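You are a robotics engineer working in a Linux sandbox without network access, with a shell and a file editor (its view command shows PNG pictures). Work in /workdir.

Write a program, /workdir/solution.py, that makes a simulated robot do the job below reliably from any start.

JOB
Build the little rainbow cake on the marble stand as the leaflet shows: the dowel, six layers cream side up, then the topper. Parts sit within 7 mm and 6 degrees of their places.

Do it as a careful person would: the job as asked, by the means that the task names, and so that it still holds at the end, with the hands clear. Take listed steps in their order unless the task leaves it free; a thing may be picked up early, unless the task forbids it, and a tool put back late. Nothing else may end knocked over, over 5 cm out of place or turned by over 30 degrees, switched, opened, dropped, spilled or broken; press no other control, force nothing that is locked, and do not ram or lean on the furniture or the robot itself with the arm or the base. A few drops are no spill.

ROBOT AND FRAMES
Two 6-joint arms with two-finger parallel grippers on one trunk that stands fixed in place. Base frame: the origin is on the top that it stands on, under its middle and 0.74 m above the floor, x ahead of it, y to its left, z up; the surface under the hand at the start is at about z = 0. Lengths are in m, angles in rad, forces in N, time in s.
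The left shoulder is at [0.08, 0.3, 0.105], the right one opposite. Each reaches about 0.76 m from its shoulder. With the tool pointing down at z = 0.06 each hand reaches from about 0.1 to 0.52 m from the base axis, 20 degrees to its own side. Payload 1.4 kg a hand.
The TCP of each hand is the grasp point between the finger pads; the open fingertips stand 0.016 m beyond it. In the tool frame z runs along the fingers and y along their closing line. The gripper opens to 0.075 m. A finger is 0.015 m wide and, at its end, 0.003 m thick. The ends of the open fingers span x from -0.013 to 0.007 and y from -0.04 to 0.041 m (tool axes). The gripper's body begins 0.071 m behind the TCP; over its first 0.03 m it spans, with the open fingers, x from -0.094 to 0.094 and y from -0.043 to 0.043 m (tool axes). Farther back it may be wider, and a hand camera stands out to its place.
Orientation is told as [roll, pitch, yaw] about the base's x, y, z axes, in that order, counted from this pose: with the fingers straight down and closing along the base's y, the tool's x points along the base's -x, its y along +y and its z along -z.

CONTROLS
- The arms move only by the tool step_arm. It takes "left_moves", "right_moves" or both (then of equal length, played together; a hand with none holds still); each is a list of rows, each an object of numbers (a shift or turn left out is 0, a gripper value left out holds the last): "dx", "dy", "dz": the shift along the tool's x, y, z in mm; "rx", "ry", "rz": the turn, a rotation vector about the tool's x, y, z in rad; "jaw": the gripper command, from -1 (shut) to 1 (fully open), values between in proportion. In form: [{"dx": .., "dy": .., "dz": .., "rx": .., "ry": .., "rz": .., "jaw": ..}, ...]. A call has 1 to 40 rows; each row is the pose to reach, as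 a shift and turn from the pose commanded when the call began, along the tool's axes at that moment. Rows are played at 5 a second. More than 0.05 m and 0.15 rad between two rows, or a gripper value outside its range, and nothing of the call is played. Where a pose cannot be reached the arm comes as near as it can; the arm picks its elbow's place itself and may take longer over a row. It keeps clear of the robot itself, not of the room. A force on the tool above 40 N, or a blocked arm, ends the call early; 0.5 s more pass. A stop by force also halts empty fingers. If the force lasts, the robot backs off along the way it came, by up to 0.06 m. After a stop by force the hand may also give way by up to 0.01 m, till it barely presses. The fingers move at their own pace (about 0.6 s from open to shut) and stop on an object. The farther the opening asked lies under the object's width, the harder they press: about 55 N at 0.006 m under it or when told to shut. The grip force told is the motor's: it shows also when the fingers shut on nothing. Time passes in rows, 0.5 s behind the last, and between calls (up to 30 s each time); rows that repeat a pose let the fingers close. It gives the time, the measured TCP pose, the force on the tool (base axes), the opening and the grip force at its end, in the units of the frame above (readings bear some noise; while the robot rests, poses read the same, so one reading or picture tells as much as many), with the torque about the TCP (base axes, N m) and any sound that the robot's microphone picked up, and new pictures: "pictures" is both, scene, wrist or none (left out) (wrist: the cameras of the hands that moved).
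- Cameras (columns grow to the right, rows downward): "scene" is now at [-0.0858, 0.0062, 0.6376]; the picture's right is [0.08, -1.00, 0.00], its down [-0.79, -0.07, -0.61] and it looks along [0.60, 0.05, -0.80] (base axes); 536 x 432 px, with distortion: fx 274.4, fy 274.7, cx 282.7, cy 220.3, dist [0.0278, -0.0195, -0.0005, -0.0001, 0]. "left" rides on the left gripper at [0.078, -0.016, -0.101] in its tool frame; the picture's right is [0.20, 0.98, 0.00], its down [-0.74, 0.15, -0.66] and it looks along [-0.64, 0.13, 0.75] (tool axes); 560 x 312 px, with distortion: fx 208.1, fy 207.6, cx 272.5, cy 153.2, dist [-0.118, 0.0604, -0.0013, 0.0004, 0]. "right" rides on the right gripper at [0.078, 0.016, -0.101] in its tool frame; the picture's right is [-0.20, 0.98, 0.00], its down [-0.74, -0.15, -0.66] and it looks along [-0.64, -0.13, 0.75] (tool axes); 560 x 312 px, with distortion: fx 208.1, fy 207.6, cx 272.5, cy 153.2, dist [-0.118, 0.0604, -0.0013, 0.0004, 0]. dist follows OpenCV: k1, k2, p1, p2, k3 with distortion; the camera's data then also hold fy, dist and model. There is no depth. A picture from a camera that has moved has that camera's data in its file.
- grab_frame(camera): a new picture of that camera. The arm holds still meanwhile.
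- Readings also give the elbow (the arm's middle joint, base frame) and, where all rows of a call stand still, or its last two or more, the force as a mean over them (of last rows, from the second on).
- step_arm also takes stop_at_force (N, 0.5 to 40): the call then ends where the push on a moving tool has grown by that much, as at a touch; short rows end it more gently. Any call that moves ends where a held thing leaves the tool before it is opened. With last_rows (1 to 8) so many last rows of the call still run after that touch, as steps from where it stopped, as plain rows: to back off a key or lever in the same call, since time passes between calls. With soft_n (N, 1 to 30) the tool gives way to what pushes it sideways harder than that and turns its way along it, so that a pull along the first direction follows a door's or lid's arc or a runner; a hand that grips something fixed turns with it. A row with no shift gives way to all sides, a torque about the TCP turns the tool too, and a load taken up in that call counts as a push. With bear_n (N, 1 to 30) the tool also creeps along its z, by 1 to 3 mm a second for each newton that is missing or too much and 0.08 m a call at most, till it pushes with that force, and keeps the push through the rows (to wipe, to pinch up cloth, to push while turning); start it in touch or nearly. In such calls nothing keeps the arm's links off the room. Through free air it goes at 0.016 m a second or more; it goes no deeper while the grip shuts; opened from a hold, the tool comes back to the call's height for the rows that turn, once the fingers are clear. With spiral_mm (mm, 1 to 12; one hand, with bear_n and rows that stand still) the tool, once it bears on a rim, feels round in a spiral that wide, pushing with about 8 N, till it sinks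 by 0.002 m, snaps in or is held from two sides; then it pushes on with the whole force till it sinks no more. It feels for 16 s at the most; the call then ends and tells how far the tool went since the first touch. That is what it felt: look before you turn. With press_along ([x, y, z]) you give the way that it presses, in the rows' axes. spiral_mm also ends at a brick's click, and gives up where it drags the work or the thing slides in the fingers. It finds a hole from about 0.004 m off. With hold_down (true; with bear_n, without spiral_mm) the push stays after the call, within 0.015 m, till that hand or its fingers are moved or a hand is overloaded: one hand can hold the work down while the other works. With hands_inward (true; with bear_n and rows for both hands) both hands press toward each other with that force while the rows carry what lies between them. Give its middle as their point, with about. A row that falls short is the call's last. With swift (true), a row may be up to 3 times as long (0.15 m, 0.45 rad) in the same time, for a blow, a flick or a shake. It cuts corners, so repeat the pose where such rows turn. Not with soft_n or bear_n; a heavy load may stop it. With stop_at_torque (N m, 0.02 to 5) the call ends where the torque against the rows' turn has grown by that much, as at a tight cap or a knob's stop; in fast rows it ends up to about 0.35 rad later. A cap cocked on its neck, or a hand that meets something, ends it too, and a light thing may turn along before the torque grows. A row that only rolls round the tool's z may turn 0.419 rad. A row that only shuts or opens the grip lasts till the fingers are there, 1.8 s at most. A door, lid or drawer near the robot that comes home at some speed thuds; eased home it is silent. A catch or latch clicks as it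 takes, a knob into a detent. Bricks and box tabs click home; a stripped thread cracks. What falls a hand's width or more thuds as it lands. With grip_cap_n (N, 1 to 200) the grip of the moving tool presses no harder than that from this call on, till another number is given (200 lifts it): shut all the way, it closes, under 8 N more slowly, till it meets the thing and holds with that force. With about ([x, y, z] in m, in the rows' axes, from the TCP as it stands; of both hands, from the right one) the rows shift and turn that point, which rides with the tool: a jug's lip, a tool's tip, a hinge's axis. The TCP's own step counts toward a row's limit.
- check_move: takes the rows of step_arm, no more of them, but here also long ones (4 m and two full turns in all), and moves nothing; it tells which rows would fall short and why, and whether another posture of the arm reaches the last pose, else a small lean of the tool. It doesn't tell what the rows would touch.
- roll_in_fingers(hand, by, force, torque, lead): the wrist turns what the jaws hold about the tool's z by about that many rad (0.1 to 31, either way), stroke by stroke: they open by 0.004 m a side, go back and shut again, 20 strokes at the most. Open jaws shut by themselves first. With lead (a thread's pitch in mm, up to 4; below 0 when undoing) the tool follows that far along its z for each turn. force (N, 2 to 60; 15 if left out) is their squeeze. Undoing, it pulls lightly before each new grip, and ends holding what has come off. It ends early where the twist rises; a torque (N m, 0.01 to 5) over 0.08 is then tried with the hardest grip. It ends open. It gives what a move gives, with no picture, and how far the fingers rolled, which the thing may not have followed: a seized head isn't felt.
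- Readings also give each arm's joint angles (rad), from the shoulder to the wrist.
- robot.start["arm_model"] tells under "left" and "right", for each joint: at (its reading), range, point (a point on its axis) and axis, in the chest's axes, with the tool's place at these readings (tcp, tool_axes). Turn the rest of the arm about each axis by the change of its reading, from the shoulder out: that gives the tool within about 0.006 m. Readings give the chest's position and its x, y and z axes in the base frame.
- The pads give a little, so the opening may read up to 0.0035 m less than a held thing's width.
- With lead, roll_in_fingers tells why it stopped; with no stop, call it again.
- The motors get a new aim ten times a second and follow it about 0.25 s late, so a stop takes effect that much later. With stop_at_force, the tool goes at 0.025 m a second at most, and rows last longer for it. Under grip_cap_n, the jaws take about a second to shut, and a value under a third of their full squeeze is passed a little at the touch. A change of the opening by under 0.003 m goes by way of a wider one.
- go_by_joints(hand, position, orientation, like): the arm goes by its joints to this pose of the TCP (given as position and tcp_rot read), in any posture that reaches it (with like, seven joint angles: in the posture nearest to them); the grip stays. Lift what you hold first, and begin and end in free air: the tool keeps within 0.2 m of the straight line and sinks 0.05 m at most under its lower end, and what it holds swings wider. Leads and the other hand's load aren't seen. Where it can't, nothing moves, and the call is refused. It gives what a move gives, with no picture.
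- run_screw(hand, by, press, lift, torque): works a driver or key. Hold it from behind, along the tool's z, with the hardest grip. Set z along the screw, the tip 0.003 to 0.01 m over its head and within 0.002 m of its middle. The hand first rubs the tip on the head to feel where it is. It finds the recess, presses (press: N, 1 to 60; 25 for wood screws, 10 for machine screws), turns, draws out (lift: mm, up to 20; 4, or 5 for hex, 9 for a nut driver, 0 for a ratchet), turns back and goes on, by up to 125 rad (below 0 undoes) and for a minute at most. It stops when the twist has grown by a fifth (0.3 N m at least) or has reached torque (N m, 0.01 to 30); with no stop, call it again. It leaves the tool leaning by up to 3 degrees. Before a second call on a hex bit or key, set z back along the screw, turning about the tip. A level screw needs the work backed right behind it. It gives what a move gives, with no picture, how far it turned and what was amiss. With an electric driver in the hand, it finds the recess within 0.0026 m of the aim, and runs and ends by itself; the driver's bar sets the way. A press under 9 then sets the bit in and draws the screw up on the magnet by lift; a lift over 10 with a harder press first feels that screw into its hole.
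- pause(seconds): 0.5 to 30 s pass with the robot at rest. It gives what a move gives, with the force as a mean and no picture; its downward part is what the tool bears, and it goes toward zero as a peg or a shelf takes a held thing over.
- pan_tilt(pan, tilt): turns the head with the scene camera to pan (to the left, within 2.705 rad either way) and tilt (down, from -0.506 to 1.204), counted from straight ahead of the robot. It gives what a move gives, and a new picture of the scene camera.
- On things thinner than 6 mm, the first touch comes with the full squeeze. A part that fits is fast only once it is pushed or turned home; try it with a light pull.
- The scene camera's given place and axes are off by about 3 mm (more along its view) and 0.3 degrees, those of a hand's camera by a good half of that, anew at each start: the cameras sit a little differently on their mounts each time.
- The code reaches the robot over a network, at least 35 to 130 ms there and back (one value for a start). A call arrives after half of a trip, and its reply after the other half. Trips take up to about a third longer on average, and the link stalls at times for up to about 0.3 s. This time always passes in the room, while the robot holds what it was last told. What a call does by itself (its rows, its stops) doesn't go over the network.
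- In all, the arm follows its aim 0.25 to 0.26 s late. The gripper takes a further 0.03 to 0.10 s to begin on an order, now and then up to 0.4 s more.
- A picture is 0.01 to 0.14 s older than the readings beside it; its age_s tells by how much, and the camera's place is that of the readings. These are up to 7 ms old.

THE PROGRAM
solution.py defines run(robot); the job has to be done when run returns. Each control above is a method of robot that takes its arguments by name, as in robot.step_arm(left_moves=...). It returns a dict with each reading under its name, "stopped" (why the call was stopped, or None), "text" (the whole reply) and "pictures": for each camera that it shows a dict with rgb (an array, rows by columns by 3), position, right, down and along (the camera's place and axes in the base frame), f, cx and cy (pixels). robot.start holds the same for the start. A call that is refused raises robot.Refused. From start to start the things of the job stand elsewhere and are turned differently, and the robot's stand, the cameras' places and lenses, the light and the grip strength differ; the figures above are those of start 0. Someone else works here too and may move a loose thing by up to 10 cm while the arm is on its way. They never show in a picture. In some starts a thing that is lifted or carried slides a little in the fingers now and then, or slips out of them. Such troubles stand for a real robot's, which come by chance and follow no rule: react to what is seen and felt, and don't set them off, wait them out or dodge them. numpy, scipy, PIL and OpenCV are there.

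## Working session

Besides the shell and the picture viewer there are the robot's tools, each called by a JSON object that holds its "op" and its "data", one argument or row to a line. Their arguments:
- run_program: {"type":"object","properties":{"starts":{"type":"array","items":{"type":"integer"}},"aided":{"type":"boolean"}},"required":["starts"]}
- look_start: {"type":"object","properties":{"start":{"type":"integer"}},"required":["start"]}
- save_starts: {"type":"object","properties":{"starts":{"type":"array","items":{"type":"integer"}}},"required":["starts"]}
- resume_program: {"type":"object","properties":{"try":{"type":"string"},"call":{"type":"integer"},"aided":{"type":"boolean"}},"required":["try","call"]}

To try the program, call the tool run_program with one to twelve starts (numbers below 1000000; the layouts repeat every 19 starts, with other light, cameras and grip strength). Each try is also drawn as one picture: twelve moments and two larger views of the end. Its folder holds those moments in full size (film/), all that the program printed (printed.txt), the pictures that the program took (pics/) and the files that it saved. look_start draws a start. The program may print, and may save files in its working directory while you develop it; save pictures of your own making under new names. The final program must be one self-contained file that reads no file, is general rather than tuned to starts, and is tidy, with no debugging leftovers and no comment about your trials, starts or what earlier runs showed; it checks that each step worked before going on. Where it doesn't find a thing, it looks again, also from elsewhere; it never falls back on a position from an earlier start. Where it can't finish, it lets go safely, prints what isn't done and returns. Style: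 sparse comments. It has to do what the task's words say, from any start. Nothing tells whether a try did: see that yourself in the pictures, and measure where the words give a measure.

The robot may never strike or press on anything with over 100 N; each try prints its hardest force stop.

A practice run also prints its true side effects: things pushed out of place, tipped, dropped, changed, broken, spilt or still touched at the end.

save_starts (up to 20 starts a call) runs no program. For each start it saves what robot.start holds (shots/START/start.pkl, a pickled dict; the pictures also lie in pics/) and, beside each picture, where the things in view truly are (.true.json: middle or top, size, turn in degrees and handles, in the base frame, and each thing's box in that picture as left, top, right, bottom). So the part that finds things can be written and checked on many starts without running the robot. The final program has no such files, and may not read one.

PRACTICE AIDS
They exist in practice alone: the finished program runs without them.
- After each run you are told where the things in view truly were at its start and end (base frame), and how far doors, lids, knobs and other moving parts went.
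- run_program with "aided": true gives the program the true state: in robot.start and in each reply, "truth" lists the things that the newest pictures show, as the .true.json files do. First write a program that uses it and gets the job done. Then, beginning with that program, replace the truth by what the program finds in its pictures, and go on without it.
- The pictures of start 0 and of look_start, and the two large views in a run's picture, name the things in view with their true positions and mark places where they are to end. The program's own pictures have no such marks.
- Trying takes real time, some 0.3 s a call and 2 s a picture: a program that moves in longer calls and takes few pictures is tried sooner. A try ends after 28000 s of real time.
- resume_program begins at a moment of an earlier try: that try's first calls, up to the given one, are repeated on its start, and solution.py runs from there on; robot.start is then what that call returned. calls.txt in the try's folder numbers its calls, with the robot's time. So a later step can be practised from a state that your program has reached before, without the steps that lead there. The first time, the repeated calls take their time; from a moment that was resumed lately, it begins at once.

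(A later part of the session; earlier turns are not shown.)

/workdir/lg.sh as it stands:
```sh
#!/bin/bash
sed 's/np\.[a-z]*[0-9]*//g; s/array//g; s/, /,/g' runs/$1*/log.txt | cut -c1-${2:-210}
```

```bash
cd /workdir && cat src/find.py
```

```text
ORDER = ["purple", "blue", "green", "yellow", "orange", "red"]
# Logarithms of a sponge's colour over that of its cream, less their mean.
TINTS = {"purple": (0.03, -0.36, 0.33), "blue": (-0.40, -0.08, 0.48), "green": (-0.18, 0.39, -0.21),
         "yellow": (0.38, 0.27, -0.65), "orange": (0.58, 0.05, -0.63), "red": (0.63, -0.27, -0.36),
         "pink": (0.14, -0.16, 0.02), "brown": (0.24, 0.0, -0.24)}
CREAM_CAST = np.array([1.07, 1.01, 0.92])

BOARD = 0.008
BOARD_HALF, REST_HALF = np.array([0.37, 0.16, BOARD / 2]), np.array([0.06, 0.025, 0.019])
LAYER_R, LAYER_H, SPONGE_H, HOLE_R, BEADS, BEAD_RING = 0.028, 0.016, 0.0125, 0.006, 15, 0.0225
STAND_R, STAND_TOP, SOCKET = 0.075, 0.042, 0.0235
DOWEL_R, DOWEL_L, BORE_R = 0.005, 0.119, 0.0027
POLE = DOWEL_L - SOCKET
REST_TOP = 0.038
LEAFLET_W, LEAFLET_H, LEAFLET_SLOPE = 0.42, 0.265, 0.5

SPONGE = Lathe([(HOLE_R, 0), (LAYER_R, 0), (LAYER_R, SPONGE_H), (HOLE_R, SPONGE_H), (HOLE_R, 0), (0, 0)],
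               [0, 0, 0, 2, 3])
CREAM_BAND = Lathe([(0.027, SPONGE_H), (0.026, 0.0147), (BEAD_RING, 0.0157), (0.019, 0.0147), (0.018, SPONGE_H)],
                   [1] * 4)
CREAM = Balls(ring(BEAD_RING, 0.0128, BEADS), 0.0051, 0.0035, 1)


def pole(height):
    return Lathe([(DOWEL_R, 0), (DOWEL_R, height), (BORE_R, height), (0, height)], [4, 4, 5])


def layer_shape(cream, spike=0.0):
    return Shape([SPONGE, cream] + [pole(spike)] * (spike > 0), [(LAYER_R, 0), (LAYER_R, LAYER_H), (DOWEL_R, spike)],
                 LAYER_H / 2 * UP, ((1, 4), (0, 2), (), ()))


LAYER = layer_shape(CREAM_BAND)


class Plan:
    """A picture laid out flat on a level plane over the table."""
    CELL = 0.0025

    def __init__(self, view, z, hidden=False):
        x, y = np.meshgrid(np.arange(0, 0.74, self.CELL), np.arange(-0.62, 0.66, self.CELL), indexing="ij")
        self.points = np.stack([x, y, np.full_like(x, z)], -1)
        self.rgb = blur(sample(view, self.points), 0.8)
        self.seen = view.inside(view.project(self.points)) & (sample(view, self.points, (view.robot | hidden) * 1.0) < 0.5)
        if view.screen:
            self.seen &= ~view.screen.hides(view.T[:3, 3], self.points)

    def at(self, image, offsets):
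        return np.stack([np.roll(image, -np.round(o[:2] / self.CELL).astype(int), (0, 1)) for o in np.array(offsets)])

    def peaks(self, score, floor):
        i, j = np.nonzero((score == ndimage.maximum_filter(score, 15)) & (score > floor) & self.seen)
        return [(self.points[i[k], j[k]], score[i[k], j[k]]) for k in np.argsort(-score[i, j])]


def layer_spots(view):
    """Pale rings round coloured middles; a tilted layer's ring looks narrower."""
    plan = Plan(view, BOARD + SPONGE_H)
    pale, plain = np.log(plan.rgb.min(-1) + 20), -2 * saturation(plan.rgb)
    inner, *outer = (np.array([plan.at(x, ring(r, 0, 12)) for x in (pale, plain)]) for r in (0.0095, 0.0175, 0.022))
    step = (np.array(outer) - inner).min(1).max(0)
    return [p for p, _ in plan.peaks(blur(np.sort(step, 0)[1:5].mean(0), 1), 0.06)[:16]]


def colour_name(colours):
    """Which layer has these colours of side, cream and top; None if no layer has."""
    if not {0, 1, 2} <= set(colours) or saturation(colours[1]) > 0.42:
        return None
    shade = np.log(np.maximum(colours[0], 4) / np.maximum(colours[1], 4))
    tint = shade - shade.mean()
    name = max(TINTS, key=lambda n: unit(TINTS[n]) @ tint)
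    if name in ("orange", "brown"):
        name = "brown" if shade.max() < -0.65 else "orange"
    if shade.mean() < 0 and unit(TINTS[name]) @ unit(tint) > 0.94 and norm(tint) > 0.55 * norm(TINTS[name]):
        return name


def sponge_hues(name):
    """A function that tells how plain each pixel is and how much it has of this sponge's colour."""
    def hues(rgb):
        shares = np.log((np.abs(rgb) + 3) / CREAM_CAST) @ unit(np.array([TINTS[n] for n in ORDER])).T
        own, most = shares[..., ORDER.index(name)], np.maximum(shares.max(-1), 0.01)
        shade = np.minimum((own / norm(TINTS[name]) - 0.4) / 0.3, (own / most - 0.975) / 0.02)
        return np.clip([plainness(rgb), shade, 0 * shade], 0, 1)

    return hues


def fit_layer(view, T, loose, hidden=False, spike=0.0, rough=True):
    radius = LAYER_R * view.f[0] / norm(T[:3, 3] - view.T[:3, 3]) * rough
    found = fit(view, layer_shape(CREAM_BAND, spike), T, (3, 2) if radius > 30 else (2, 1) if radius > 18 else (1,), loose, hidden)
    if found.match > 0.4:
        beads = sample(view, apply(found.T, ring(0.0215, 0.015, 120))).min(-1)
        spin = turn(UP, -np.angle(np.fft.rfft(beads)[BEADS]) / BEADS)
        found = fit(view, layer_shape(CREAM, spike), found.T @ pose(spin), (1,), loose, hidden)
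    return found


def find_layers(view, room, loose=(0.03, 0.2)):
    """The layers that lie cream side up, by name."""
    layers = {}
    for p in layer_spots(view):
        found = fit_layer(view, pose(p=room.landing(view, p, SPONGE_H) - SPONGE_H * UP), loose)
        shown = found.axis[2] > 0.85 and sample(view, apply(found.T, LAYER.hull), view.robot * 1.0).mean() < 0.6
        name = shown and colour_name(found.colours)
        if name and found.match > 0.75:
            layers[name] = best_of([found, layers.get(name)])
    return layers


def find_stand(view, room):
    """The middle of the stand's top: pale and plain, with a round edge."""
    plan = Plan(view, STAND_TOP)
    grey = np.log(plan.rgb.mean(-1) + 10)
    warm = np.log((plan.rgb[..., 0] + 10) / (plan.rgb[..., 2] + 10))
    pale = (saturation(plan.rgb) < 0.25) & (plan.rgb.min(-1) > 90)
    inner, outer = ring(STAND_R - 0.004, 0, 36), ring(STAND_R + 0.004, 0, 36)
    edge = plan.at(grey, inner) - plan.at(grey, outer) + np.abs(plan.at(warm, inner) - plan.at(warm, outer))
    edge = np.where(plan.at(pale, inner), np.tanh(edge / 0.12), -0.5) * plan.at(plan.seen, outer)
    found = plan.peaks(edge.mean(0) * (room.off_board(plan.points) < 0), 0.62)
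    return found and Fit(pose(p=found[0][0]), found[0][1])


def woodiness(rgb):
    red, green, blue = np.moveaxis(np.log(rgb + 10), -1, 0)
    return np.clip((red - blue - 0.22) / 0.15, 0, 1) * (np.abs(green - 0.55 * red - 0.45 * blue) < 0.12)


def rectangle(x, y):
    corners = [(x, y, 0), (-x, y, 0), (-x, -y, 0), (x, -y, 0)]
    return np.vstack([np.linspace(corners[i - 1], corners[i], n)[1:-1] for i, n in enumerate((6, 12, 6, 12))])


def find_rest(view, hole):
    """Pose of the wooden block round the dowel's hole."""
    def contrast(T):
        inner, outer = (sample(view, apply(T, rectangle(*REST_HALF[:2] + grown))) for grown in (-0.005, 0.005))
        own = np.median(inner, 0)
        return np.mean(np.minimum(norm(outer - own), 30) - np.minimum(norm(inner - own), 45))

    return max((pose(turn(UP, a), hole + d) @ pose(p=0.03 * AHEAD) for a in circle(90)
                for d in np.vstack([np.zeros(3), ring(0.005, 0, 4)])), key=contrast) @ pose(p=-REST_HALF[2] * UP)


def find_standing_dowel(view, hidden):
    """Where a thin pale upright line rises from a wooden block."""
    plan = Plan(view, REST_TOP, hidden)
    pale = blur(np.log(np.where(view.robot, 150, view.rgb.min(-1)) + 10), 0.6)
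    side, ups = across(plan.points - view.T[:3, 3]) * 0.011, along(UP, np.linspace(0.008, POLE - 0.008, 9))
    middle, *flanks = np.array([[sample(view, plan.points + up + k * side, pale) for up in ups] for k in (0, 1, -1)])
    ridges = np.tanh(4 * np.maximum(middle - flanks, -0.1))
    foot = np.minimum(ridges[:, 1:3].min((0, 1)), np.tanh(4 * (middle[0] - sample(view, plan.points - 0.015 * UP, pale))))
    block = plan.at(woodiness(plan.rgb) * plan.seen, ring(0.018, 0, 12)).mean(0)
    found = plan.peaks((foot + ridges.min(0).mean(0) + ridges.max(0).mean(0)) / 3 * np.minimum(block / 0.7, 1), 0.58)
    return found and Fit(slide_to_foot(view, pose(p=found[0][0] - SOCKET * UP), REST_TOP), found[0][1])


def find_lying_dowel(view, room, hidden):
    """A thin pale line on the table that is not the board's edge; which end is which is left open."""
    plan, found = Plan(view, BOARD, hidden), []
    pale = np.log(plan.rgb.min(-1) + 10)
    likely = plan.seen * plainness(plan.rgb) * (np.abs(plan.points - 0.31 * AHEAD) < [0.25, 0.55, 1]).all(-1)
    likely *= np.abs(room.off_board(plan.points)) > 0.008
    for R in tipped(circle(45, np.pi), np.pi / 2, 0):
        ridge = np.tanh(8 * np.maximum(pale - plan.at(pale, along(R[:, 1], [-0.009, 0.009])).max(0), -0.04)) * likely
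        score = plan.at(ridge, along(R[:, 2], np.linspace(-0.055, 0.055, 23))).mean(0)
        found += [Fit(pose(R, p - DOWEL_L / 2 * R[:, 2]), match) for p, match in plan.peaks(score, 0.3)[:1]]
    return best_of(found)


def find_board(view):
    """Pose of the grey rectangle on the wood."""
    plan, found = Plan(view, BOARD / 2), []
    wood = (woodiness(plan.rgb) - 0.5) * plan.seen
    for R in turn(UP, np.radians(np.arange(78, 103, 1.5))):
        inner, outer = (plan.at(wood, rectangle(*BOARD_HALF[:2] + grown) @ R.T).mean(0) for grown in (-0.006, 0.006))
        found += [Fit(pose(R, p), score) for p, score in plan.peaks(blur(outer - inner, 1), 0.22)[:1]]
    return best_of(found)


def find_leaflet(view):
    """A solid for the leaflet, found by its lower edge: paper behind it, wood before and beside it."""
    plan = Plan(view, 0.002)
    wood = woodiness(plan.rgb)
    half = LEAFLET_W / 2
    edge = [((0, y), (-0.008, 0)) for y in np.linspace(-half, half, 15)]
    lean = LEAFLET_SLOPE * AHEAD + UP
    score = np.mean([np.diff(plan.at(wood, [np.subtract(p, n), np.add(p, n)]), axis=0)[0] for p, n in edge], 0)
    picture = woodiness(blur(view.rgb, 0.8))
    for height in (0.01, 0.03, 0.05):
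        for y in (-half, half):
            out, within = (sample(view, plan.points + height * lean + [0, y * k, 0], picture) for k in (1.04, 0.96))
            score = score + (out - within) / 6
    face = [height * lean + [0, y, 0] for height in (0.06, 0.14, 0.24) for y in np.linspace(-half, half, 5) * 0.9]
    score = score - 2 * np.mean([sample(view, plan.points + p, picture) for p in face], 0)
    score = score - (plan.points[..., 0] < 0.33)
    found = plan.peaks(blur(score.astype(np.float32), 1), 0.5)
    R, middle = turn(LEFT, np.arctan(LEAFLET_SLOPE)), LEAFLET_H / 2 * lean
    return found and Box(pose(R, found[0][0] + middle), [0.004, half, norm(middle)])


def masked(view, points):
    mask = np.zeros((view.h, view.w), np.uint8)
    corners = np.clip(view.project(points), -3000, 3000).round().astype(np.int32)
    return cv2.fillConvexPoly(mask, cv2.convexHull(corners), 1) > 0


STAND_HOLE = Shape([Lathe([(0.0062, 0), (0.0045, 0), (0, 0)], [0, 1])], [(0.0062, 0)])
BORE, BARE_TOP = (Shape([Lathe([(DOWEL_R, z), (DOWEL_R, 0), (BORE_R, 0), (0, 0)], [0, 0, 1])], [(DOWEL_R, z), (DOWEL_R, 0)])
                  for z in (-0.003, -0.02))
DOWEL = Shape([Lathe([(0, 0), (DOWEL_R, 0), (DOWEL_R, DOWEL_L), (0, DOWEL_L)], [0] * 3)],
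              [(DOWEL_R, z) for z in np.linspace(0, DOWEL_L, 5)], DOWEL_L / 2 * UP)
STAND = Shape([Lathe([(STAND_R, -0.009), (STAND_R, 0), (HOLE_R, 0), (0, 0)], [0, 0, 1])], [(STAND_R, -0.009), (STAND_R, 0)])
SPIKED_STAND = Shape([*STAND.parts, pole(POLE)], [(STAND_R, -0.009), (STAND_R, 0), (DOWEL_R, POLE)])


def trace_dowel(view, T, start, reach, tilt, hidden=False):
    """Move the dowel across the line of sight onto a pale, even stripe between two edges."""
    heights, cell = np.arange(start + 0.003, DOWEL_L - 0.002, 0.001), DOWEL_R / 10
    middle = apply(T, heights.mean() * UP)
    side = unit(np.cross(T[:3, 2], middle - view.T[:3, 3]))
    half = int((reach + 0.06 * tilt) / cell) + 16
    points = apply(T, along(UP, heights))[:, None] + along(side, np.arange(-half, half + 1) * cell)
    strip = sample(view, points)
    free = (sample(view, points, (view.robot | hidden) * 1.0) < 0.5) & view.inside(view.project(points))
    edge, rough = (norm(ndimage.gaussian_filter(np.log(strip + 10), (1.5, 1, 0), order)) for order in ((0, 1, 0), (1, 0, 0)))
    edge, rough = (edge / (ndimage.maximum_filter1d(edge, 11, 1) + 0.02) - 0.3) * free, rough / (rough + 0.05)
    unlike = ndimage.uniform_filter1d((rough + 4 * np.maximum(saturation(strip) - 0.2, 0)) * free, 13, axis=1)
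    score = np.roll(edge, 10, 1) + np.roll(edge, -10, 1) - unlike
    offset = slope = 0.0
    for span, step, lean in ((reach, cell, np.arange(-tilt, tilt + 0.005, 0.01)), (cell, cell / 5, np.linspace(-0.008, 0.008, 9))):
        offsets, slopes = grid(offset + np.arange(-span, span + step / 2, step), slope + lean)
        columns = half + (offsets[:, None] + slopes[:, None] * (heights - heights.mean())) / cell
        scores = ndimage.map_coordinates(score, np.broadcast_arrays(np.arange(len(heights)), columns), order=2).sum(1)
        scores /= max(free.mean(1).sum(), 5)
        best = (scores - 0.05 * (offsets / reach) ** 2 - 0.05 * (slopes / tilt) ** 2).argmax()
        offset, slope = offsets[best], slopes[best]
    R = swing(T[:3, 2], T[:3, 2] + slope * side) @ T[:3, :3]
    return Fit(pose(R, middle + offset * side - heights.mean() * R[:, 2]), match=scores[best])


def slide_to_foot(view, T, level):
    """Move a standing dowel along the line of sight till it meets the wood at that level."""
    foot = apply(T, (level - T[2, 3]) * UP)
    near = unit((view.T[:3, 3] - foot) * [1, 1, 0]) * (DOWEL_R + 0.0012)
    points = foot + near + along(UP, np.arange(-0.025, 0.025, 0.0005))
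    shown = ndimage.binary_erosion(view.inside(view.project(points)), iterations=6)
    step = ndimage.gaussian_filter1d(saturation(sample(view, points)), 3, order=1) * shown
    if step.min() * norm(view.T[:3, 3] - foot) > -0.0022:
        return T
    return shifted(T, view.at_height(view.project(points[step.argmin()]), level) - near - foot)


def slide_to_end(view, T):
    """Move a hanging dowel along its length to the first edge across it."""
    near = unit((view.T[:3, 3] - T[:3, 3]) * [1, 1, 0]) * 0.8 * DOWEL_R
    shifts = along(T[:3, 2], np.arange(0.018, -0.022, -0.0005))
    points = (T[:3, 3] + near + shifts)[:, None] + along(np.cross(near, UP), np.linspace(-0.55, 0.55, 5))
    edge = norm(ndimage.gaussian_filter1d(np.log(sample(view, points) + 10).mean(1), 2, 0, 1))
    ends = np.flatnonzero((edge == ndimage.maximum_filter1d(edge, 7)) & (edge > max(0.014, 3 * np.percentile(edge, 25))))
    ends = ends[ends <= ends[:1].sum() + 17]
    return shifted(T, shifts[ends[edge[ends] > 0.4 * edge[ends].max()][0]]) if len(ends) else T


def laid_level(view, T, z):
    """Move both ends of the dowel along their lines of sight to that height."""
    foot, top = view.at_height(view.project(apply(T, along(UP, [0, DOWEL_L]))), z)
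    R = tipped(angle_about(UP, AHEAD, top - foot), np.pi / 2, 0)
    return pose(R, (foot + top - DOWEL_L * R[:, 2]) / 2)


def bore_darkness(view, T):
    """How much darker than its rim the middle of the dowel's upper end is."""
    steps = np.linspace(-0.002, 0.002, 9)
    places = grid(steps, steps, DOWEL_L + np.arange(-0.025, 0.025, 0.001)).T
    rim, hole = (np.log(sample(view, apply(T, places[:, None] + ring(r, 0, 12))).mean(-1) + 10) for r in (0.0039, 0.0007))
    return (np.sort(rim)[:, :4].mean(-1) - hole.mean(-1)).max()


def track_layer(view, name, T, reach, loose, nod=0.0, hidden=False, spike=0.0):
    hues = sponge_hues(name)
    guess = guess_near(view, layer_shape(CREAM_BAND, spike), hues, T, reach, 0, nod, hidden)
    for rough in (False, True) * bool(guess.match > 30):
        found = fit_layer(view, guess.T, loose, hidden, spike, rough)
        if found.match > 0.6 and hues(found.colours.get(0, CREAM_CAST))[1]:
            return found


def find_socket(view, near, reach, hidden):
    """A dark spot that has the stand's edge round it."""
    ray, steps = unit(near - view.T[:3, 3]), np.arange(-reach, reach, 0.0005)
    places = near + along(across(ray), steps) + along(np.cross(across(ray), ray), steps)[:, None]
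    rim, hole = (np.log(sample(view, places[:, :, None] + ring(k * HOLE_R, 0, 12)) + 10) for k in (1.45, 0.4))
    dark = np.sort(rim.min(-1))[..., :8].mean(-1) - hole.max(-1).mean(-1) - sample(view, places, view.robot * 1.0)
    peaks = (dark == ndimage.maximum_filter(dark, 9)) & (dark > 0.1)
    guesses = [Fit(pose(p=p), min(depth, 0.5) / 2 + edge.match) for p, depth in zip(places[peaks], dark[peaks])
               for edge in seek(view, STAND, pose(p=p), 0.002, hidden)]
    for guess in sorted(guesses, key=lambda guess: -guess.match):
        found = guess.match > 0.2 and fit(view, STAND_HOLE, guess.T, (1,), ([0.003, 0.003, 1e-4], 1e-3), hidden)
        if found and found.match > 0.4:
            return Fit(pose(p=view.at_height(view.project(found.p), near[2])), found.match)


def fit_top(view, shape, top, loose, hidden):
    """Move the dowel's upper end, across the line of sight only, to where the picture shows it."""
    found, eye = fit(view, shape, pose(p=top), (1,), (loose, 1e-3), hidden), view.T[:3, 3]
    return eye + unit(found.p - eye) * norm(top - eye) if found.match > 0.3 else top


def find_bare_top(view, near, reach, hidden):
    guess = best_of(seek(view, SPIKED_STAND, pose(p=near - POLE * UP), reach, hidden), 0.06)
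    if guess:
        top = guess.p + POLE * UP
        if not sample(view, top[None], (view.robot | hidden) * 1.0):
            return Fit(pose(p=fit_top(view, BARE_TOP, top, 0.002, hidden)), guess.match)
        return Fit(pose(p=near if norm(top - near) < 0.006 else top), guess.match)


def find_mouth(view, count, near, reach, hidden=False):
    """What takes the next part once so many are in place: the stand's hole or the dowel's upper end."""
    if count == 0:
        return find_socket(view, near, reach, hidden)
    bare, down = POLE - (count - 1) * LAYER_H, pose(p=-DOWEL_L * UP)
    if count == 1:
        top = find_bare_top(view, near, reach, hidden)
    else:
        spike = bare + LAYER_H
        below = track_layer(view, ORDER[count - 2], pose(p=near - spike * UP), reach, (0.006, 0.006), 0, hidden, spike)
        top = below and Fit(below.T @ pose(p=spike * UP), below.match)
    if top and count > len(ORDER):
        over_cream = unit(view.T[:3, 3] - top.p)[2] > 0.2
        return Fit(pose(p=fit_top(view, BORE, top.p, [0.001, 0.001, 0.0003], hidden)), top.match) if over_cream else top
    return top and Fit(trace_dowel(view, top.T @ down, DOWEL_L - bare, 0.003, 0.03, hidden).T @ inv(down), top.match)
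```

```bash
cd /workdir && cat src/plan.py; sed -n 150,307p src/arm.py
```

```text
HOVER, NEAR = 0.038, 0.009
EASY, HARD, HOPELESS, REGRASP = 3.5, 8.0, 50.0, 2.0
ASIDE = np.linspace(-2.4, 2.4, 25)[:, None]
# The room that each point of the hand and the links needs at a grasp: none at the fingertips.
MARGINS = np.r_[np.clip(0.2 * (norm(HAND - 0.016 * UP) - 0.008), 0, 0.012), np.full(60, 0.012)]


def gape(width):
    return np.minimum(width + 0.028, WIDE)


class Option:
    def __init__(self, cost=np.inf, arm=None, index=None, T=None):
        self.cost, self.arm, self.index, self.T = cost, arm, index, T

    def __lt__(self, other):
        return self.cost < other.cost


class Planner:
    """Chooses grasps and poses for one part by how strained and how cramped they are."""

    def __init__(self, room, part, mouth):
        self.room, self.part, self.mouth = room, part, mouth
        _, some, family = np.unique(np.c_[part.lean, part.level, part.costs], True, True, axis=0)
        self.onward = {}
        for arm in room.rig.arms:
            costs = self.seat_costs(arm, part.grasps[some], part.widths[some])[:, family.ravel()]
            self.onward[arm] = part.costs + (costs + part.facing * np.cos(self.yaws(arm, part.grasps)) ** 2).min(0)

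    def clear_costs(self, arm, q, widths, skip=()):
        """q holds some stations for each grasp."""
        body = arm.body(q, gape(widths))[..., :len(MARGINS), :]
        edge = np.where(body[..., 2] < BOARD, self.room.off_board(body), np.inf)
        gaps = np.minimum(self.room.distance(arm, body, (self.part.name, *skip)), edge)
        fits = ((gaps > 0.6 * MARGINS) & (self.room.height(body) > MARGINS)).all((0, -1))
        return np.where(fits, ((0.014 + MARGINS - gaps).max((0, -1), initial=0) / 0.007) ** 2, np.inf)

    def yaws(self, arm, grasps):
        return arm.chain.bearing(self.mouth) + ASIDE - angle_about(UP, LEFT, grasps[:, :3, 1])

    def seat_costs(self, arm, grasps, widths):
        tools, down = pose(turn(UP, self.yaws(arm, grasps)), self.mouth) @ grasps, self.part.reach_down(grasps)
        seated = shifted(tools, along(-UP, down))
        q = arm.solve(np.array([shifted(tools, HOVER * UP), seated, self.part.backed(seated)]))
        costs = arm.strain(q).max(0) + 0.6 * ASIDE ** 2 + (self.part.depth - down) / 0.015
        i = np.nonzero(np.isfinite(costs))
        costs[i] += 0.2 * self.clear_costs(arm, q[:, i[0], i[1]], widths[i[1]], ("dowel", "cake"))
        return costs

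    def seat(self, arm, grasps, widths):
        """The best tool pose for one grasp with the part at the mouth of its place."""
        yaws = self.yaws(arm, grasps)
        costs = self.seat_costs(arm, grasps, widths) + self.part.facing * np.cos(yaws) ** 2
        return Option(costs.min(), arm, 0, pose(turn(UP, yaws.flat[costs.argmin()]), self.mouth) @ grasps[0])

    def stations(self, arm, tools):
        return arm.solve(np.array([tools, self.part.backed(tools, 0.4), self.part.backed(tools), shifted(tools, self.part.lift * UP)]))

    def reach_costs(self, arm, tools):
        costs = np.full(tools.shape[:-2], np.inf)
        i = apply(tools, HAND_CORNERS)[..., 2].min(-1) > 0.012
        i[i] = arm.leeway(arm.chain.ik(tools[i])).min(-1) > -0.05
        costs[i] = arm.strain(self.stations(arm, tools[i])).max(0)
        return costs

    def best_grasp(self, arm, T, grasps, widths, further):
        best, tools = Option(), T @ grasps
        costs, some = further.copy(), np.isfinite(further)
        costs[some] += self.reach_costs(arm, tools[some])
        for i in np.array_split(np.argsort(costs), 1 + len(costs) // 50):
            i = i[costs[i] < best.cost]
            if len(i):
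                total = costs[i] + self.clear_costs(arm, self.stations(arm, tools[i]), widths[i])
                best = min(best, Option(total.min(), arm, i[total.argmin()], T))
        return best

    def free_places(self, arm):
        places = grid(np.arange(0.18, 0.5, 0.02), np.arange(-0.42, 0.43, 0.02), [BOARD]).T
        edge = self.room.off_board(places)
        places[edge > 0, 2] = 0
        room = np.minimum(self.room.distance(arm, places + 0.01 * UP, [self.part.name]), 1.6 * np.abs(edge))
        reach = norm((places - arm.chain.foot)[:, :2])
        return places[[np.argmax(np.minimum(room, 0.11) - 0.5 * np.abs(reach - wanted)) for wanted in (0.22, 0.33)]]

    def rests(self, arm, turns):
        """Poses in which the part touches the table at a free place."""
        part, turns = self.part, (turn(UP, circle(12))[:, None] @ turns).reshape(-1, 3, 3)
        origins = -np.c_[times(turns, part.middle)[:, :2], (part.shape.hull @ turns[:, 2].T).min(0)]
        return pose(turns, self.free_places(arm)[:, None] + origins).reshape(-1, 4, 4)

    def set_aside(self, arm, hold):
        """The lowest pose that the held part can be let go in."""
        poses = self.rests(arm, tipped(0, *grid(np.linspace(0, np.pi, 13), circle(12))))
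        return poses[np.argmin(self.reach_costs(arm, poses @ inv(hold)) + 200 * apply(poses, self.part.middle)[:, 2])]

    def layover(self, arm, grasps, widths, so_far, twice=True):
        """The best of these grasps for laying the part down so that it can be taken up in a better one, and that pose."""
        part, poses = self.part, self.rests(arm, self.part.resting)
        so_far = so_far + REGRASP + part.rolling * (np.abs(poses[:, 2:3, 2]) < 0.5)
        bounds = (so_far + self.reach_costs(arm, poses[:, None] @ grasps)).min(1)
        useful, i = np.flatnonzero(self.onward[arm] < EASY)[::2], np.isfinite(bounds)
        again = self.onward[arm][useful] + self.reach_costs(arm, poses[i, None] @ part.grasps[useful])
        bounds[i] += again.min(1, initial=EASY)
        best, order, tilts = Option(), np.argsort(bounds), poses[:, 2, 2].round(1)
        likely = [k for n, k in enumerate(order) if n < 10 or (tilts[order[:n]] == tilts[k]).sum() < 6]
        for further in range(1 + twice):
            for k in likely if best.cost > HARD else ():
                if bounds[k] < best.cost:
                    option = self.best_grasp(arm, poses[k], grasps, widths, so_far[k])
                    if option < best:
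                        option.cost += min(self.best_way(poses[k], further).cost, HOPELESS)
                    best = min(best, option)
        return best

    def best_way(self, T, layovers, bias=lambda arm: 0):
        part, tools = self.part, T @ self.part.grasps
        best = min(self.best_grasp(arm, T, part.grasps, part.widths, onward + bias(arm)) for arm, onward in self.onward.items())
        for arm in self.onward if layovers and best.cost > EASY else ():
            costs = self.reach_costs(arm, tools) + bias(arm)
            i = np.flatnonzero(costs + REGRASP < best.cost)
            costs = costs[i] + self.clear_costs(arm, self.stations(arm, tools[i]), part.widths[i])
            i, costs = i[costs + REGRASP < best.cost], costs[costs + REGRASP < best.cost]
            if len(i):
                some = slice(None, None, 1 + len(i) // 120)
                option = self.layover(arm, part.grasps[i[some]], part.widths[i[some]], costs[some], layovers > 1)
                if option < best:
                    best = Option(option.cost, arm, i[some][option.index], option.T)
        return best

    def choose(self, present=None, reluctance=0.0):
        """The arm and the grasp to take the part with; an arm that is present would rather not turn its hand."""
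        part = self.part
        gap = self.room.height(apply(part.T, part.shape.hull)).min()
        T = shifted(part.T, -gap * (gap < 0.012) * UP)

        def within(angle, tool):
            return np.einsum("nij,ij->n", (T @ part.grasps)[:, :3, :3], tool[:3, :3]) > 1 + 2 * np.cos(angle)

        def bias(arm):
            crossing = max(-np.sign(arm.chain.foot[1]) * T[1, 3], 0)
            return 4 * crossing + sum(within(0.45, tool) for tool in part.missed) - (arm is present) * reluctance * within(0.245, arm.tool())

        return self.best_way(T, 2, bias)
class Calibration:
    """Fits both arms' errors and the places of landmarks to all that the hand cameras have seen."""

    def __init__(self, arms):
        self.arms, self.sightings = arms, []
        self.mean, self.spread = np.tile(ERROR_MEAN, 2), np.tile(ERROR_SPREAD, 2)
        self.x = self.mean.copy()

    def landmark(self, p, spread):
        self.mean, self.spread, self.x = np.r_[self.mean, p], np.r_[self.spread, spread], np.r_[self.x, p]
        return slice(len(self.x) - 3, len(self.x))

    def add(self, view, marks):
        """marks: (landmark, place as the view shows it, whether its size told its distance)."""
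        if marks:
            marks = [(mark, apply(inv(view.T), p), ranged) for mark, p, ranged in marks]
            self.sightings.append((view.arm, view.q, view.arm.terms(view.q, view.lag), marks))

    def solve(self, tolerances=(20, 8, 4, 4)):
        for tolerance in tolerances:
            H = np.diag(self.spread ** -2)
            g = H @ (self.mean - self.x)
            for arm, q, terms, marks in self.sightings:
                T, joints = arm.chain.jacobian(q + arm.slack(terms))
                camera, first = T @ arm.twist() @ arm.mount, 30 * self.arms.index(arm)
                effects = np.c_[np.tile(joints, 4) * terms.ravel(), np.kron(np.eye(2), T[:3, :3])]
                J, miss, play = np.zeros((3 * len(marks), len(self.x))), [], []
                for rows, (mark, local, ranged) in zip(np.split(J, len(marks)), marks):
                    far, ray = norm(local), unit(camera[:3, :3] @ local)
                    depth = np.outer(ray, ray)
                    W = (np.eye(3) - depth) / (0.002 * far) + ranged * depth / (0.025 * far ** 2 + 0.005 * far)
                    p = apply(camera, local if ranged else unit(local) * norm(self.x[mark] - camera[:3, 3]))
                    W /= np.sqrt(1 + (norm(W @ (self.x[mark] - p)) / tolerance) ** 2)
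                    moved = W @ np.c_[np.eye(3), np.cross(p - T[:3, 3], np.eye(3))]
                    rows[:, first:first + 30], rows[:, mark] = moved @ effects, -W
                    miss.extend(W @ (self.x[mark] - p))
                    play.extend(moved @ joints * 0.0015)
                weighted = J.T @ np.linalg.inv(np.eye(len(J)) + np.dot(play, np.transpose(play)))
                H, g = H + weighted @ J, g + weighted @ miss
            self.x = self.x + np.linalg.solve(H, g)
            self.arms[0].errors, self.arms[1].errors = self.x[:30], self.x[30:60]


class Trouble(Exception):
    """A step did not work."""


# A picture or a pose that the numerics cannot handle counts as a failed step too.
FAULTS = (Trouble, ValueError, IndexError, cv2.error)


class Rig:
    """Plays joint paths through step_arm and keeps track of what was commanded."""

    def __init__(self, robot):
        self.robot, self.screen = robot, None
        at_rest = {**robot.start, **robot.pause(seconds=1.0)}
        self.arms = [Arm(side, at_rest, self.picture(side)) for side in ("left", "right")]

    def other(self, arm):
        return self.arms[1 - self.arms.index(arm)]

    def call(self, control, **arguments):
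        try:
            reply = getattr(self.robot, control)(**arguments)
        except self.robot.Refused as refusal:
            raise Trouble(f"refused: {refusal}") from refusal
        for arm in self.arms:
            arm.read(reply)
        return reply

    def anchor(self, arm, q):
        """Command an absolute pose, so that the rows that follow have a known origin."""
        arm.aim = np.clip(q, arm.chain.low + 0.01, arm.chain.high - 0.01)
        T = arm.chain.fk(arm.aim)
        angles = Rotation.from_matrix(T[:3, :3] @ TOOL_DOWN).as_euler("xyz")
        self.call("go_by_joints", hand=arm.side, position=T[:3, 3].tolist(), orientation=angles.tolist(),
                  like=np.insert(arm.aim, 2, 0).tolist())

    def play(self, paths, opening=None):
        """Follow a path for each arm; the fingers go to the opening over the last rows."""
        if any(np.isnan(path).any() for path in paths.values()):
            raise Trouble("a move is out of reach")
        count = max(len(path) for path in paths.values())
        for first in range(0, count, 40):
            moves, before, numbers = {}, [arm.aim for arm in paths], range(first, min(first + 40, count))
            for arm, path in paths.items():
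                path = np.take(path, numbers, 0, mode="clip")
                steps, arm.aim = inv(arm.chain.fk(arm.aim)) @ arm.chain.fk(path), path[-1]
                rows = np.c_[steps[:, :3, 3] * 1000, rotvec(steps[:, :3, :3])].tolist()
                for number, row in zip(numbers, rows):
                    row += [] if opening is None or number < count - 4 else [float(2 * opening / WIDE - 1)]
                moves[arm.side + "_moves"] = [dict(zip(("dx", "dy", "dz", "rx", "ry", "rz", "jaw"), row)) for row in rows]
            try:
                reply = self.call("step_arm", **moves)
            except Trouble:
                for arm, aim in zip(paths, before):
                    arm.aim = aim
                raise
            if reply["stopped"] or "out of reach" in reply["text"]:
                for arm in self.arms:
                    arm.aim = arm.q
                raise Trouble(reply["stopped"] or "a move fell short")

    def move(self, arm, *paths, opening=None):
        self.play({arm: np.vstack(paths)}, opening)

    def settle(self, arm, *paths):
        """Follow the paths, then let a dying swing leave the joints at their end despite friction."""
        rows = np.vstack(paths)
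        aim = rows[-1] - arm.droop
        self.move(arm, rows[:-1] - arm.droop, shaken([aim] * 18, 1.25, 0.45), aim)
        arm.droop += 0.4 * np.clip(np.nan_to_num(arm.solve(arm.tool(), -1) - rows[-1]), -0.006, 0.006)

    def glide(self, arm, goal, step=0.008):
        """Go straight toward the goal, as far as the arm reaches."""
        rows = line(arm, arm.tool(), goal, step)
        rows = rows[np.logical_and.accumulate(reached(rows))]
        if len(rows):
            self.move(arm, shaken(rows))

    def grip(self, arm, opening):
        self.move(arm, [arm.aim] * 2, opening=opening)

    def picture(self, camera):
        return self.robot.grab_frame(camera=camera)["pictures"][camera]

    def look(self, arm):
        view = arm.view(self.picture(arm.side))
        view.screen = self.screen
        return view

    def overlook(self, pan):
        return View(self.call("pan_tilt", pan=pan, tilt=0.95)["pictures"]["scene"])


def spaced(arm, corners, step=0.035, angle=0.11):
    """Joint rows through these corners, no farther apart than a row may be."""
    rows = []
    for a, b in zip(corners, corners[1:]):
        poses = arm.chain.fk(np.linspace(a, b, 9))
        moves = inv(poses[:-1]) @ poses[1:]
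        most = max(norm(moves[:, :3, 3]).max() / step, norm(rotvec(moves[:, :3, :3])).max() / angle)
        rows.extend(np.linspace(a, b, int(np.ceil(8 * most - 0.02)) + 1)[1:])
    return np.array(rows[:-1] + [corners[-1]])


def line(arm, start, goal, step=0.008):
    """Joint rows that carry the tool straight from one pose to another."""
    shift, twist = goal[:3, 3] - start[:3, 3], rotvec(goal[:3, :3] @ start[:3, :3].T)
    parts = np.linspace(0, 1, 2 + int(max(norm(shift) / step, norm(twist) / 0.03)))[1:]
    return arm.solve(pose(turn(twist, parts) @ start[:3, :3], start[:3, 3] + along(shift, parts)), 0.03)


def shaken(rows, first=1.0, last=1.0):
    """The same rows with a swing laid over them that keeps the joints from sticking."""
    sides = (-1) ** (np.arange(len(rows)) // 2)
    return np.vstack([rows + along(STICTION, np.linspace(first, last, len(rows)) * sides), rows[-1]])
```

```bash
cd /workdir && ls runs/039_start177; ls runs | wc -l; df -h . | tail -1; ./lg.sh 039_start178 200 | grep -n -A14 'DROP 2' | head -40
```

```text
calls.txt
film
film.png
log.txt
pics
printed.txt
rec.pkl
solution.py
state_110.2.pkl
state_143.0.pkl
state_175.6.pkl
state_207.1.pkl
state_238.5.pkl
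state_273.0.pkl
state_306.3.pkl
state_339.6.pkl
state_372.4.pkl
state_405.6.pkl
state_51.8.pkl
state_77.4.pkl
164
/dev/vda        252G   14G   68G  18% /
87:[90 198s] DROP 2 [336.3,60.5,174.6]
88-[93 202s] TROUBLE blue test drop ('TRUE',[336,56,66],0,58.0) 
89-[93 202s] CHECKPOINT
90-[98 212s] stock ([330.0,57.5,4.0],(0.63)) [578.8,345.0,134.5] ([330.0,57.5,42.0],(0.87))
91-[98 212s] search blue None ('TRUE',[336,56,66],0,58.0)
92-[99 216s] stock ([332.5,62.5,4.0],(0.61)) [581.2,342.5,134.5] ([330.0,60.0,42.0],(0.88))
93-[99 216s] new place of blue [342.7,64.0,42.5]
94-[99 216s] search blue None ('TRUE',[336,56,66],0,58.0)
95-[100 220s] stock ([332.5,57.5,4.0],(0.58)) [576.3,342.5,134.5] ([330.0,55.0,42.0],(0.89))
96-[100 220s] search blue None ('TRUE',[336,56,66],0,58.0)
97-[102 226s] search blue None ('TRUE',[336,56,66],0,58.0)
98-[104 231s] search blue None ('TRUE',[336,56,66],0,58.0)
99-[106 235s] search blue None ('TRUE',[336,56,66],0,58.0)
100-[108 240s] search blue None ('TRUE',[336,56,66],0,58.0)
101-[110 245s] search blue None ('TRUE',[336,56,66],0,58.0)
```

```bash
cd /workdir && for s in 171 174 175 176; do echo == $s; ./lg.sh 039_start$s 170 | grep -E 'TROUBLE|DROP |NOTE' ; done
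```

```text
== 171
[21 44s] DROP 0 [442.5,-103.0,45.8]
[24 48s] TROUBLE dowel test drop ('TRUE',[446,-109,74],0,-107.0) 
[59 122s] TROUBLE dowel it will not go in ('TRUE',[293,40,78],1,-78.0) 
[69 149s] TROUBLE dowel the hands' cameras disagree on where it is ('TRUE',[280,29,103],1,-90.0) 
[84 185s] TROUBLE dowel the right hand does not see its place ('TRUE',[294,41,78],1,-69.0) 
[94 215s] TROUBLE dowel it cannot be put in place with this grasp ('TRUE',[213,-452,5],90,-31.0) 
[166 372s] DROP 2 [171.4,-84.3,71.9]
[169 376s] TROUBLE blue test drop ('TRUE',[176,-91,16],0,-179.0) 
[247 544s] DROP 5 [261.6,118.1,162.5]
[248 546s] NOTE step_arm None ['heard: thud']
[250 549s] TROUBLE orange test drop ('TRUE',[245,166,16],180,-51.0) 
[306 747s] DROP 6 [397.6,190.5,140.5]
[307 748s] NOTE step_arm None ['heard: thud']
[309 751s] TROUBLE red test drop ('TRUE',[399,183,16],0,-158.0) 
[348 844s] TROUBLE topper it does not stay in one place ('TRUE',[521,34,23],44,151.0) 
== 174
[46 93s] DROP 1 [192.1,7.9,167.3]
[49 97s] TROUBLE purple test drop ('TRUE',[149,39,51],180,-115.0) 
[132 400s] DROP 3 [203.6,-6.3,166.2]
[135 405s] TROUBLE green test drop ('TRUE',[147,29,51],180,-113.0) 
[144 455s] TROUBLE green it is not where it was ('TRUE',[147,29,51],180,-113.0) 
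[161 567s] TROUBLE green it is not where it was ('TRUE',[392,173,37],90,-171.0) 
[180 623s] TROUBLE green the left hand does not see its place ('TRUE',[197,-11,156],1,-91.0) 
[196 662s] TROUBLE green the left hand does not see its place ('TRUE',[198,-12,155],0,-68.0) 
[283 854s] DROP 6 [216.5,250.2,55.2]
[286 858s] TROUBLE red test drop ('TRUE',[211,252,17],0,87.0) 
== 175
[23 49s] DROP 0 [398.2,-79.7,86.1]
[26 53s] TROUBLE dowel test drop ('TRUE',[364,-28,47],90,38.0) 
[57 188s] TROUBLE dowel the left hand does not see its place ('TRUE',[358,-34,109],1,-122.0) 
[110 295s] DROP 2 [199.7,-51.9,36.7]
[113 299s] TROUBLE blue test drop ('TRUE',[196,-57,16],0,61.0) 
[146 373s] DROP 3 [315.0,35.3,146.2]
[149 377s] TROUBLE green test drop ('TRUE',[306,39,35],50,-2.0) 
[237 564s] DROP 6 [431.5,72.6,152.7]
[238 565s] NOTE step_arm None ['heard: thud']
[240 568s] TROUBLE red test drop ('TRUE',[423,73,16],0,10.0) 
[279 655s] DROP 7 [470.4,-83.8,160.4]
[280 657s] NOTE step_arm None ['heard: thud']
[282 659s] TROUBLE topper test drop ('TRUE',[539,-160,20],123,-110.0) 
== 176
[65 126s] DROP 2 [264.4,10.0,136.1]
[68 130s] TROUBLE blue test drop ('TRUE',[252,19,35],51,-118.0) 
[125 258s] DROP 4 [264.1,-26.2,138.1]
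[128 262s] TROUBLE yellow test drop ('TRUE',[255,-19,50],0,-166.0) 
[184 378s] DROP 6 [341.9,106.0,38.5]
[187 382s] TROUBLE red test drop ('TRUE',[334,109,17],0,108.0) 
[229 479s] TROUBLE topper the right hand does not see its place ('TRUE',[325,-37,174],0,94.0) 
[262 548s] TROUBLE topper the left hand does not see it in the fingers ('TRUE',[322,-36,180],2,123.0) 
```

```bash
cd /workdir && cat dev.py | head -120; grep -n "def seek" -A32 src/render.py
```

```text
import os; os.environ["OMP_NUM_THREADS"]=os.environ["OPENBLAS_NUM_THREADS"]="1"; import cv2; cv2.setNumThreads(1)
import pickle,glob,json,sys,time,os
from mont import mont
for f in ['kin','solid','cam']+[x for x in ['render','find','topper','arm','room','parts','plan','job'] if os.path.exists(f'src/{x}.py')]: exec(compile(open(f'src/{f}.py').read(),f'src/{f}.py','exec'))
np.set_printoptions(precision=4,suppress=True,linewidth=200)
def crop(v,p,r=0.05,size=300,img=None):
    uv=v.project(np.array(p)); k=r*v.f[0]/np.linalg.norm(v.T[:3,3]-p); s=size/(2*k)
    M=np.array([[-s,0,size/2+s*uv[0]],[0,-s,size/2+s*uv[1]]]) if v.w==560 else np.array([[s,0,size/2-s*uv[0]],[0,s,size/2-s*uv[1]]])
    return cv2.warpAffine(np.clip(v.rgb if img is None else img,0,255).astype(np.uint8),M,(size,size),flags=cv2.INTER_CUBIC)
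def shot(s):
    d=pickle.load(open(f'shots/{s}/start.pkl','rb')); T={}
    for c in ['scene','left','right']:
        for t in json.load(open(f'shots/{s}/pics/000_{c}.true.json'))['things']: T[t['name']]=t
    return d,T
def mm(x): return (np.asarray(x)*1000).round().astype(int).tolist()
def load(run):
    out=[]
    with open(glob.glob(f'runs/{run}*/rec.pkl')[0] if not os.path.exists(f'runs/{run}') else f'runs/{run}/rec.pkl','rb') as f:
        while True:
            try: n,k,r=pickle.load(f)
            except EOFError: return out
            for p in (r.get('pictures') or {}).values(): p['rgb']=cv2.imdecode(p['rgb'],1)
            out.append((n,k,r))
class Replay:
    """Feeds recorded replies back, in order."""
    class Refused(Exception): pass
    class End(BaseException): pass
    def __init__(s,run,upto=10**9):
        s.R=load(run); s.start=s.R[0][2]; s.n=0; s.truth={t['name']:t for t in s.start.get('truth') or []}; s.upto=upto; s.t=0
        globals()['_REC']=s
    def __getattr__(s,name):
        def call(**k):
            if s.n+1>=len(s.R) or s.n>=s.upto or s.R[s.n+1][0]!=name: raise s.End(f'{s.n} {name}')
            s.n+=1; r=s.R[s.n][2]; s.t=r.get('t',s.t)
            for t in r.get('truth') or []: s.truth[t['name']]=t
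            if 'refused' in r: raise s.Refused(r['refused'])
            return r
        return call
def log(*a): print('[%d]'%_REC.n,*a)
def truth(part):
    t = _REC.truth.get({'dowel': 'cake dowel', 'topper': 'rainbow topper'}.get(part.name, part.name + ' sponge layer'))
    return ('TRUE', [round(x * 1000) for x in t['centre']], t.get('tilt'), t.get('yaw')) if t else ''
def mm(x): return (np.asarray(x, float) * 1000).round(1).tolist()
def outline(v,shape,T,r=0.07,size=380,at=None,col=(255,0,0)):
    p=apply(T,shape.hull).mean(0) if at is None else at
    im=crop(v,p,r,size); uv=v.project(p); s=size/(2*r*v.f[0]/np.linalg.norm(v.T[:3,3]-p))*(-1 if v.w==560 else 1)
    g=np.stack(np.meshgrid(np.arange(size),np.arange(size)),-1); C=inv(T)@v.T
    d,n,k=shape.cast(C[:3,3],v.rays((g-size/2)/s+uv).reshape(-1,3)@C[:3,:3].T)
    m=(k>=0).reshape(size,size).astype(np.uint8); e=(m-cv2.erode(m,np.ones((3,3))))>0
    e&=((g.sum(-1)//4)%2==0); im[e]=col
    return im
class _REC: n=0; truth={}
COL=np.array([[235,235,235],[190,190,190],[120,80,40],[120,40,160],[30,70,200],[30,150,50],[230,210,20],[240,130,20],[210,30,30]],np.uint8)
def drawing(v,shape,T,r=0.05,size=200):
    p=apply(T,shape.middle)
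    im=crop(v,p,r,size); uv=v.project(p); s=size/(2*r*v.f[0]/np.linalg.norm(v.T[:3,3]-p))*(-1 if v.w==560 else 1)
    g=np.stack(np.meshgrid(np.arange(size),np.arange(size)),-1); C=inv(T)@v.T
    d,n,k=shape.cast(C[:3,3],v.rays((g-size/2)/s+uv).reshape(-1,3)@C[:3,:3].T); k=k.reshape(size,size)
    b=im.copy(); b[k>=0]=COL[k[k>=0]]
    return np.hstack([im,b])
def checkpoint(b): pass
def trouble_hook(b): pass
def state(run,k=-1):
    import types
    m=sys.modules['sol']=types.ModuleType('sol'); m.__dict__.update(globals())
    f=sorted(glob.glob(f'runs/{run}*/state_*.pkl') or glob.glob(f'old_states/{run}*/state_*.pkl'),key=lambda f:float(f.split('state_')[1][:-4]))[k]
    return pickle.load(open(f,'rb'))[0]
def views_of(run,k=0,st=None):
    b=state(st or run,k); R=load(run); out={}
    for n,(name,kw,r) in enumerate(R):
        if 'left_position' in r:
            for a in b.arms: a.aim=None; a.read(r)
        if name=='grab_frame':
            a=b.arms[kw['camera']=='right']; out[n]=a.view(r['pictures'][a.side])
    return b,out
def scenes(runs=None):
    """(label, picture, truth by name) of all overlook pictures in runs."""
    import os
    cache=pickle.load(open('scenes.pkl','rb')) if os.path.exists('scenes.pkl') else {}
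    for d in sorted(glob.glob('runs/*/rec.pkl')):
        run=d.split('/')[1]
        if run in cache: continue
        T={}; cache[run]=[]
        try: R=load(run)
        except Exception: continue
        for n,(name,k,r) in enumerate(R):
            for t in r.get('truth') or []: T[t['name']]=t
            if name=='pan_tilt': cache[run].append((f'{run}:{n}',r['pictures']['scene'],dict(T)))
        pickle.dump(cache,open('scenes.pkl','wb'))
    return [x for run,v in cache.items() for x in v if runs is None or any(r in run for r in runs)]
197:def seek(view, shape, T, reach, hidden=False, count=3):
198-    """Poses across the line of sight, best first, where the shape's edges lie on the picture's."""
199-    hull = apply(inv(view.T) @ T, shape.hull)
200-    middle, uv = hull.mean(0), view.pixels(hull)
201-    pad = int(1.2 * reach * view.f[0] / max(middle[2], 0.08)) + 1
202-    low = np.maximum(uv.min(0) - 4, -pad).astype(int)
203-    high = np.minimum(uv.max(0) + 5, [view.w + pad, view.h + pad]).astype(int)
204-    if min(high - low) < 9 or hull[:, 2].min() < 0.01:
205-        return []
206-    rays = view.rays(np.stack(np.meshgrid(*map(np.arange, low, high)), -1))
207-    C = inv(T) @ view.T
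208-    _, normal, paint = shape.cast(C[:3, 3], rays.reshape(-1, 3) @ C[:3, :3].T)
209-    drawing = np.c_[0.3 * normal, paint[:, None] == np.unique(paint)].reshape(rays.shape[:2] + (-1,))
210-    drawn = edge_tensor(blur(drawing.astype(np.float32), 0.9), 0.15)[1:]
211-    free = ~(view.robot | hidden)
212-    shown = np.vstack([edge_tensor(np.log(blur(view.rgb, 0.6) + 25), 0.04)[1:] * free, [free]]).astype(np.float32)
213-    shown = np.pad(shown, ((0, 0), (2 * pad,) * 2, (2 * pad,) * 2))[:, low[1] + pad:high[1] + 3 * pad, low[0] + pad:high[0] + 3 * pad]
214-    score = sum(cv2.matchTemplate(a, b, cv2.TM_CCORR) for a, b in zip(shown, [*drawn, -0.25 * (drawn ** 2).sum(0)]))
215-    peaks = np.argwhere(score == ndimage.maximum_filter(score, 7))
216-    peaks = peaks[np.argsort(-score[tuple(peaks.T)])[:count]]
217-    moved = view.rays(view.pixels(middle) + peaks[:, ::-1] - pad) * norm(middle) - middle
218-    return [Fit(shifted(T, view.T[:3, :3] @ d), match=score[tuple(peak)] / ((drawn ** 2).sum() + 1)) for d, peak in zip(moved, peaks)]
219-
220-
221-def guess_poses(view, shape, hues, middle, turns, reach, hidden):
222-    """Poses near a place, best first, whose outline and colours agree with the picture."""
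223-    cell, half = 0.002, 19
224-    ray = middle - view.T[:3, 3]
225-    steps = np.arange(-half - reach // cell, half + reach // cell + 1) * cell
226-    plane = middle + along(across(ray), steps) + along(np.cross(unit(ray), across(ray)), steps)[:, None]
227-    pixel = norm(ray) / view.f[0] / cell
228-    rgb = sample(view, plane, blur(view.rgb, max(0.5 / pixel, 0.3)))
229-    free = (sample(view, plane, (view.robot | hidden) * 1.0) < 0.5) & view.inside(view.project(plane))
```

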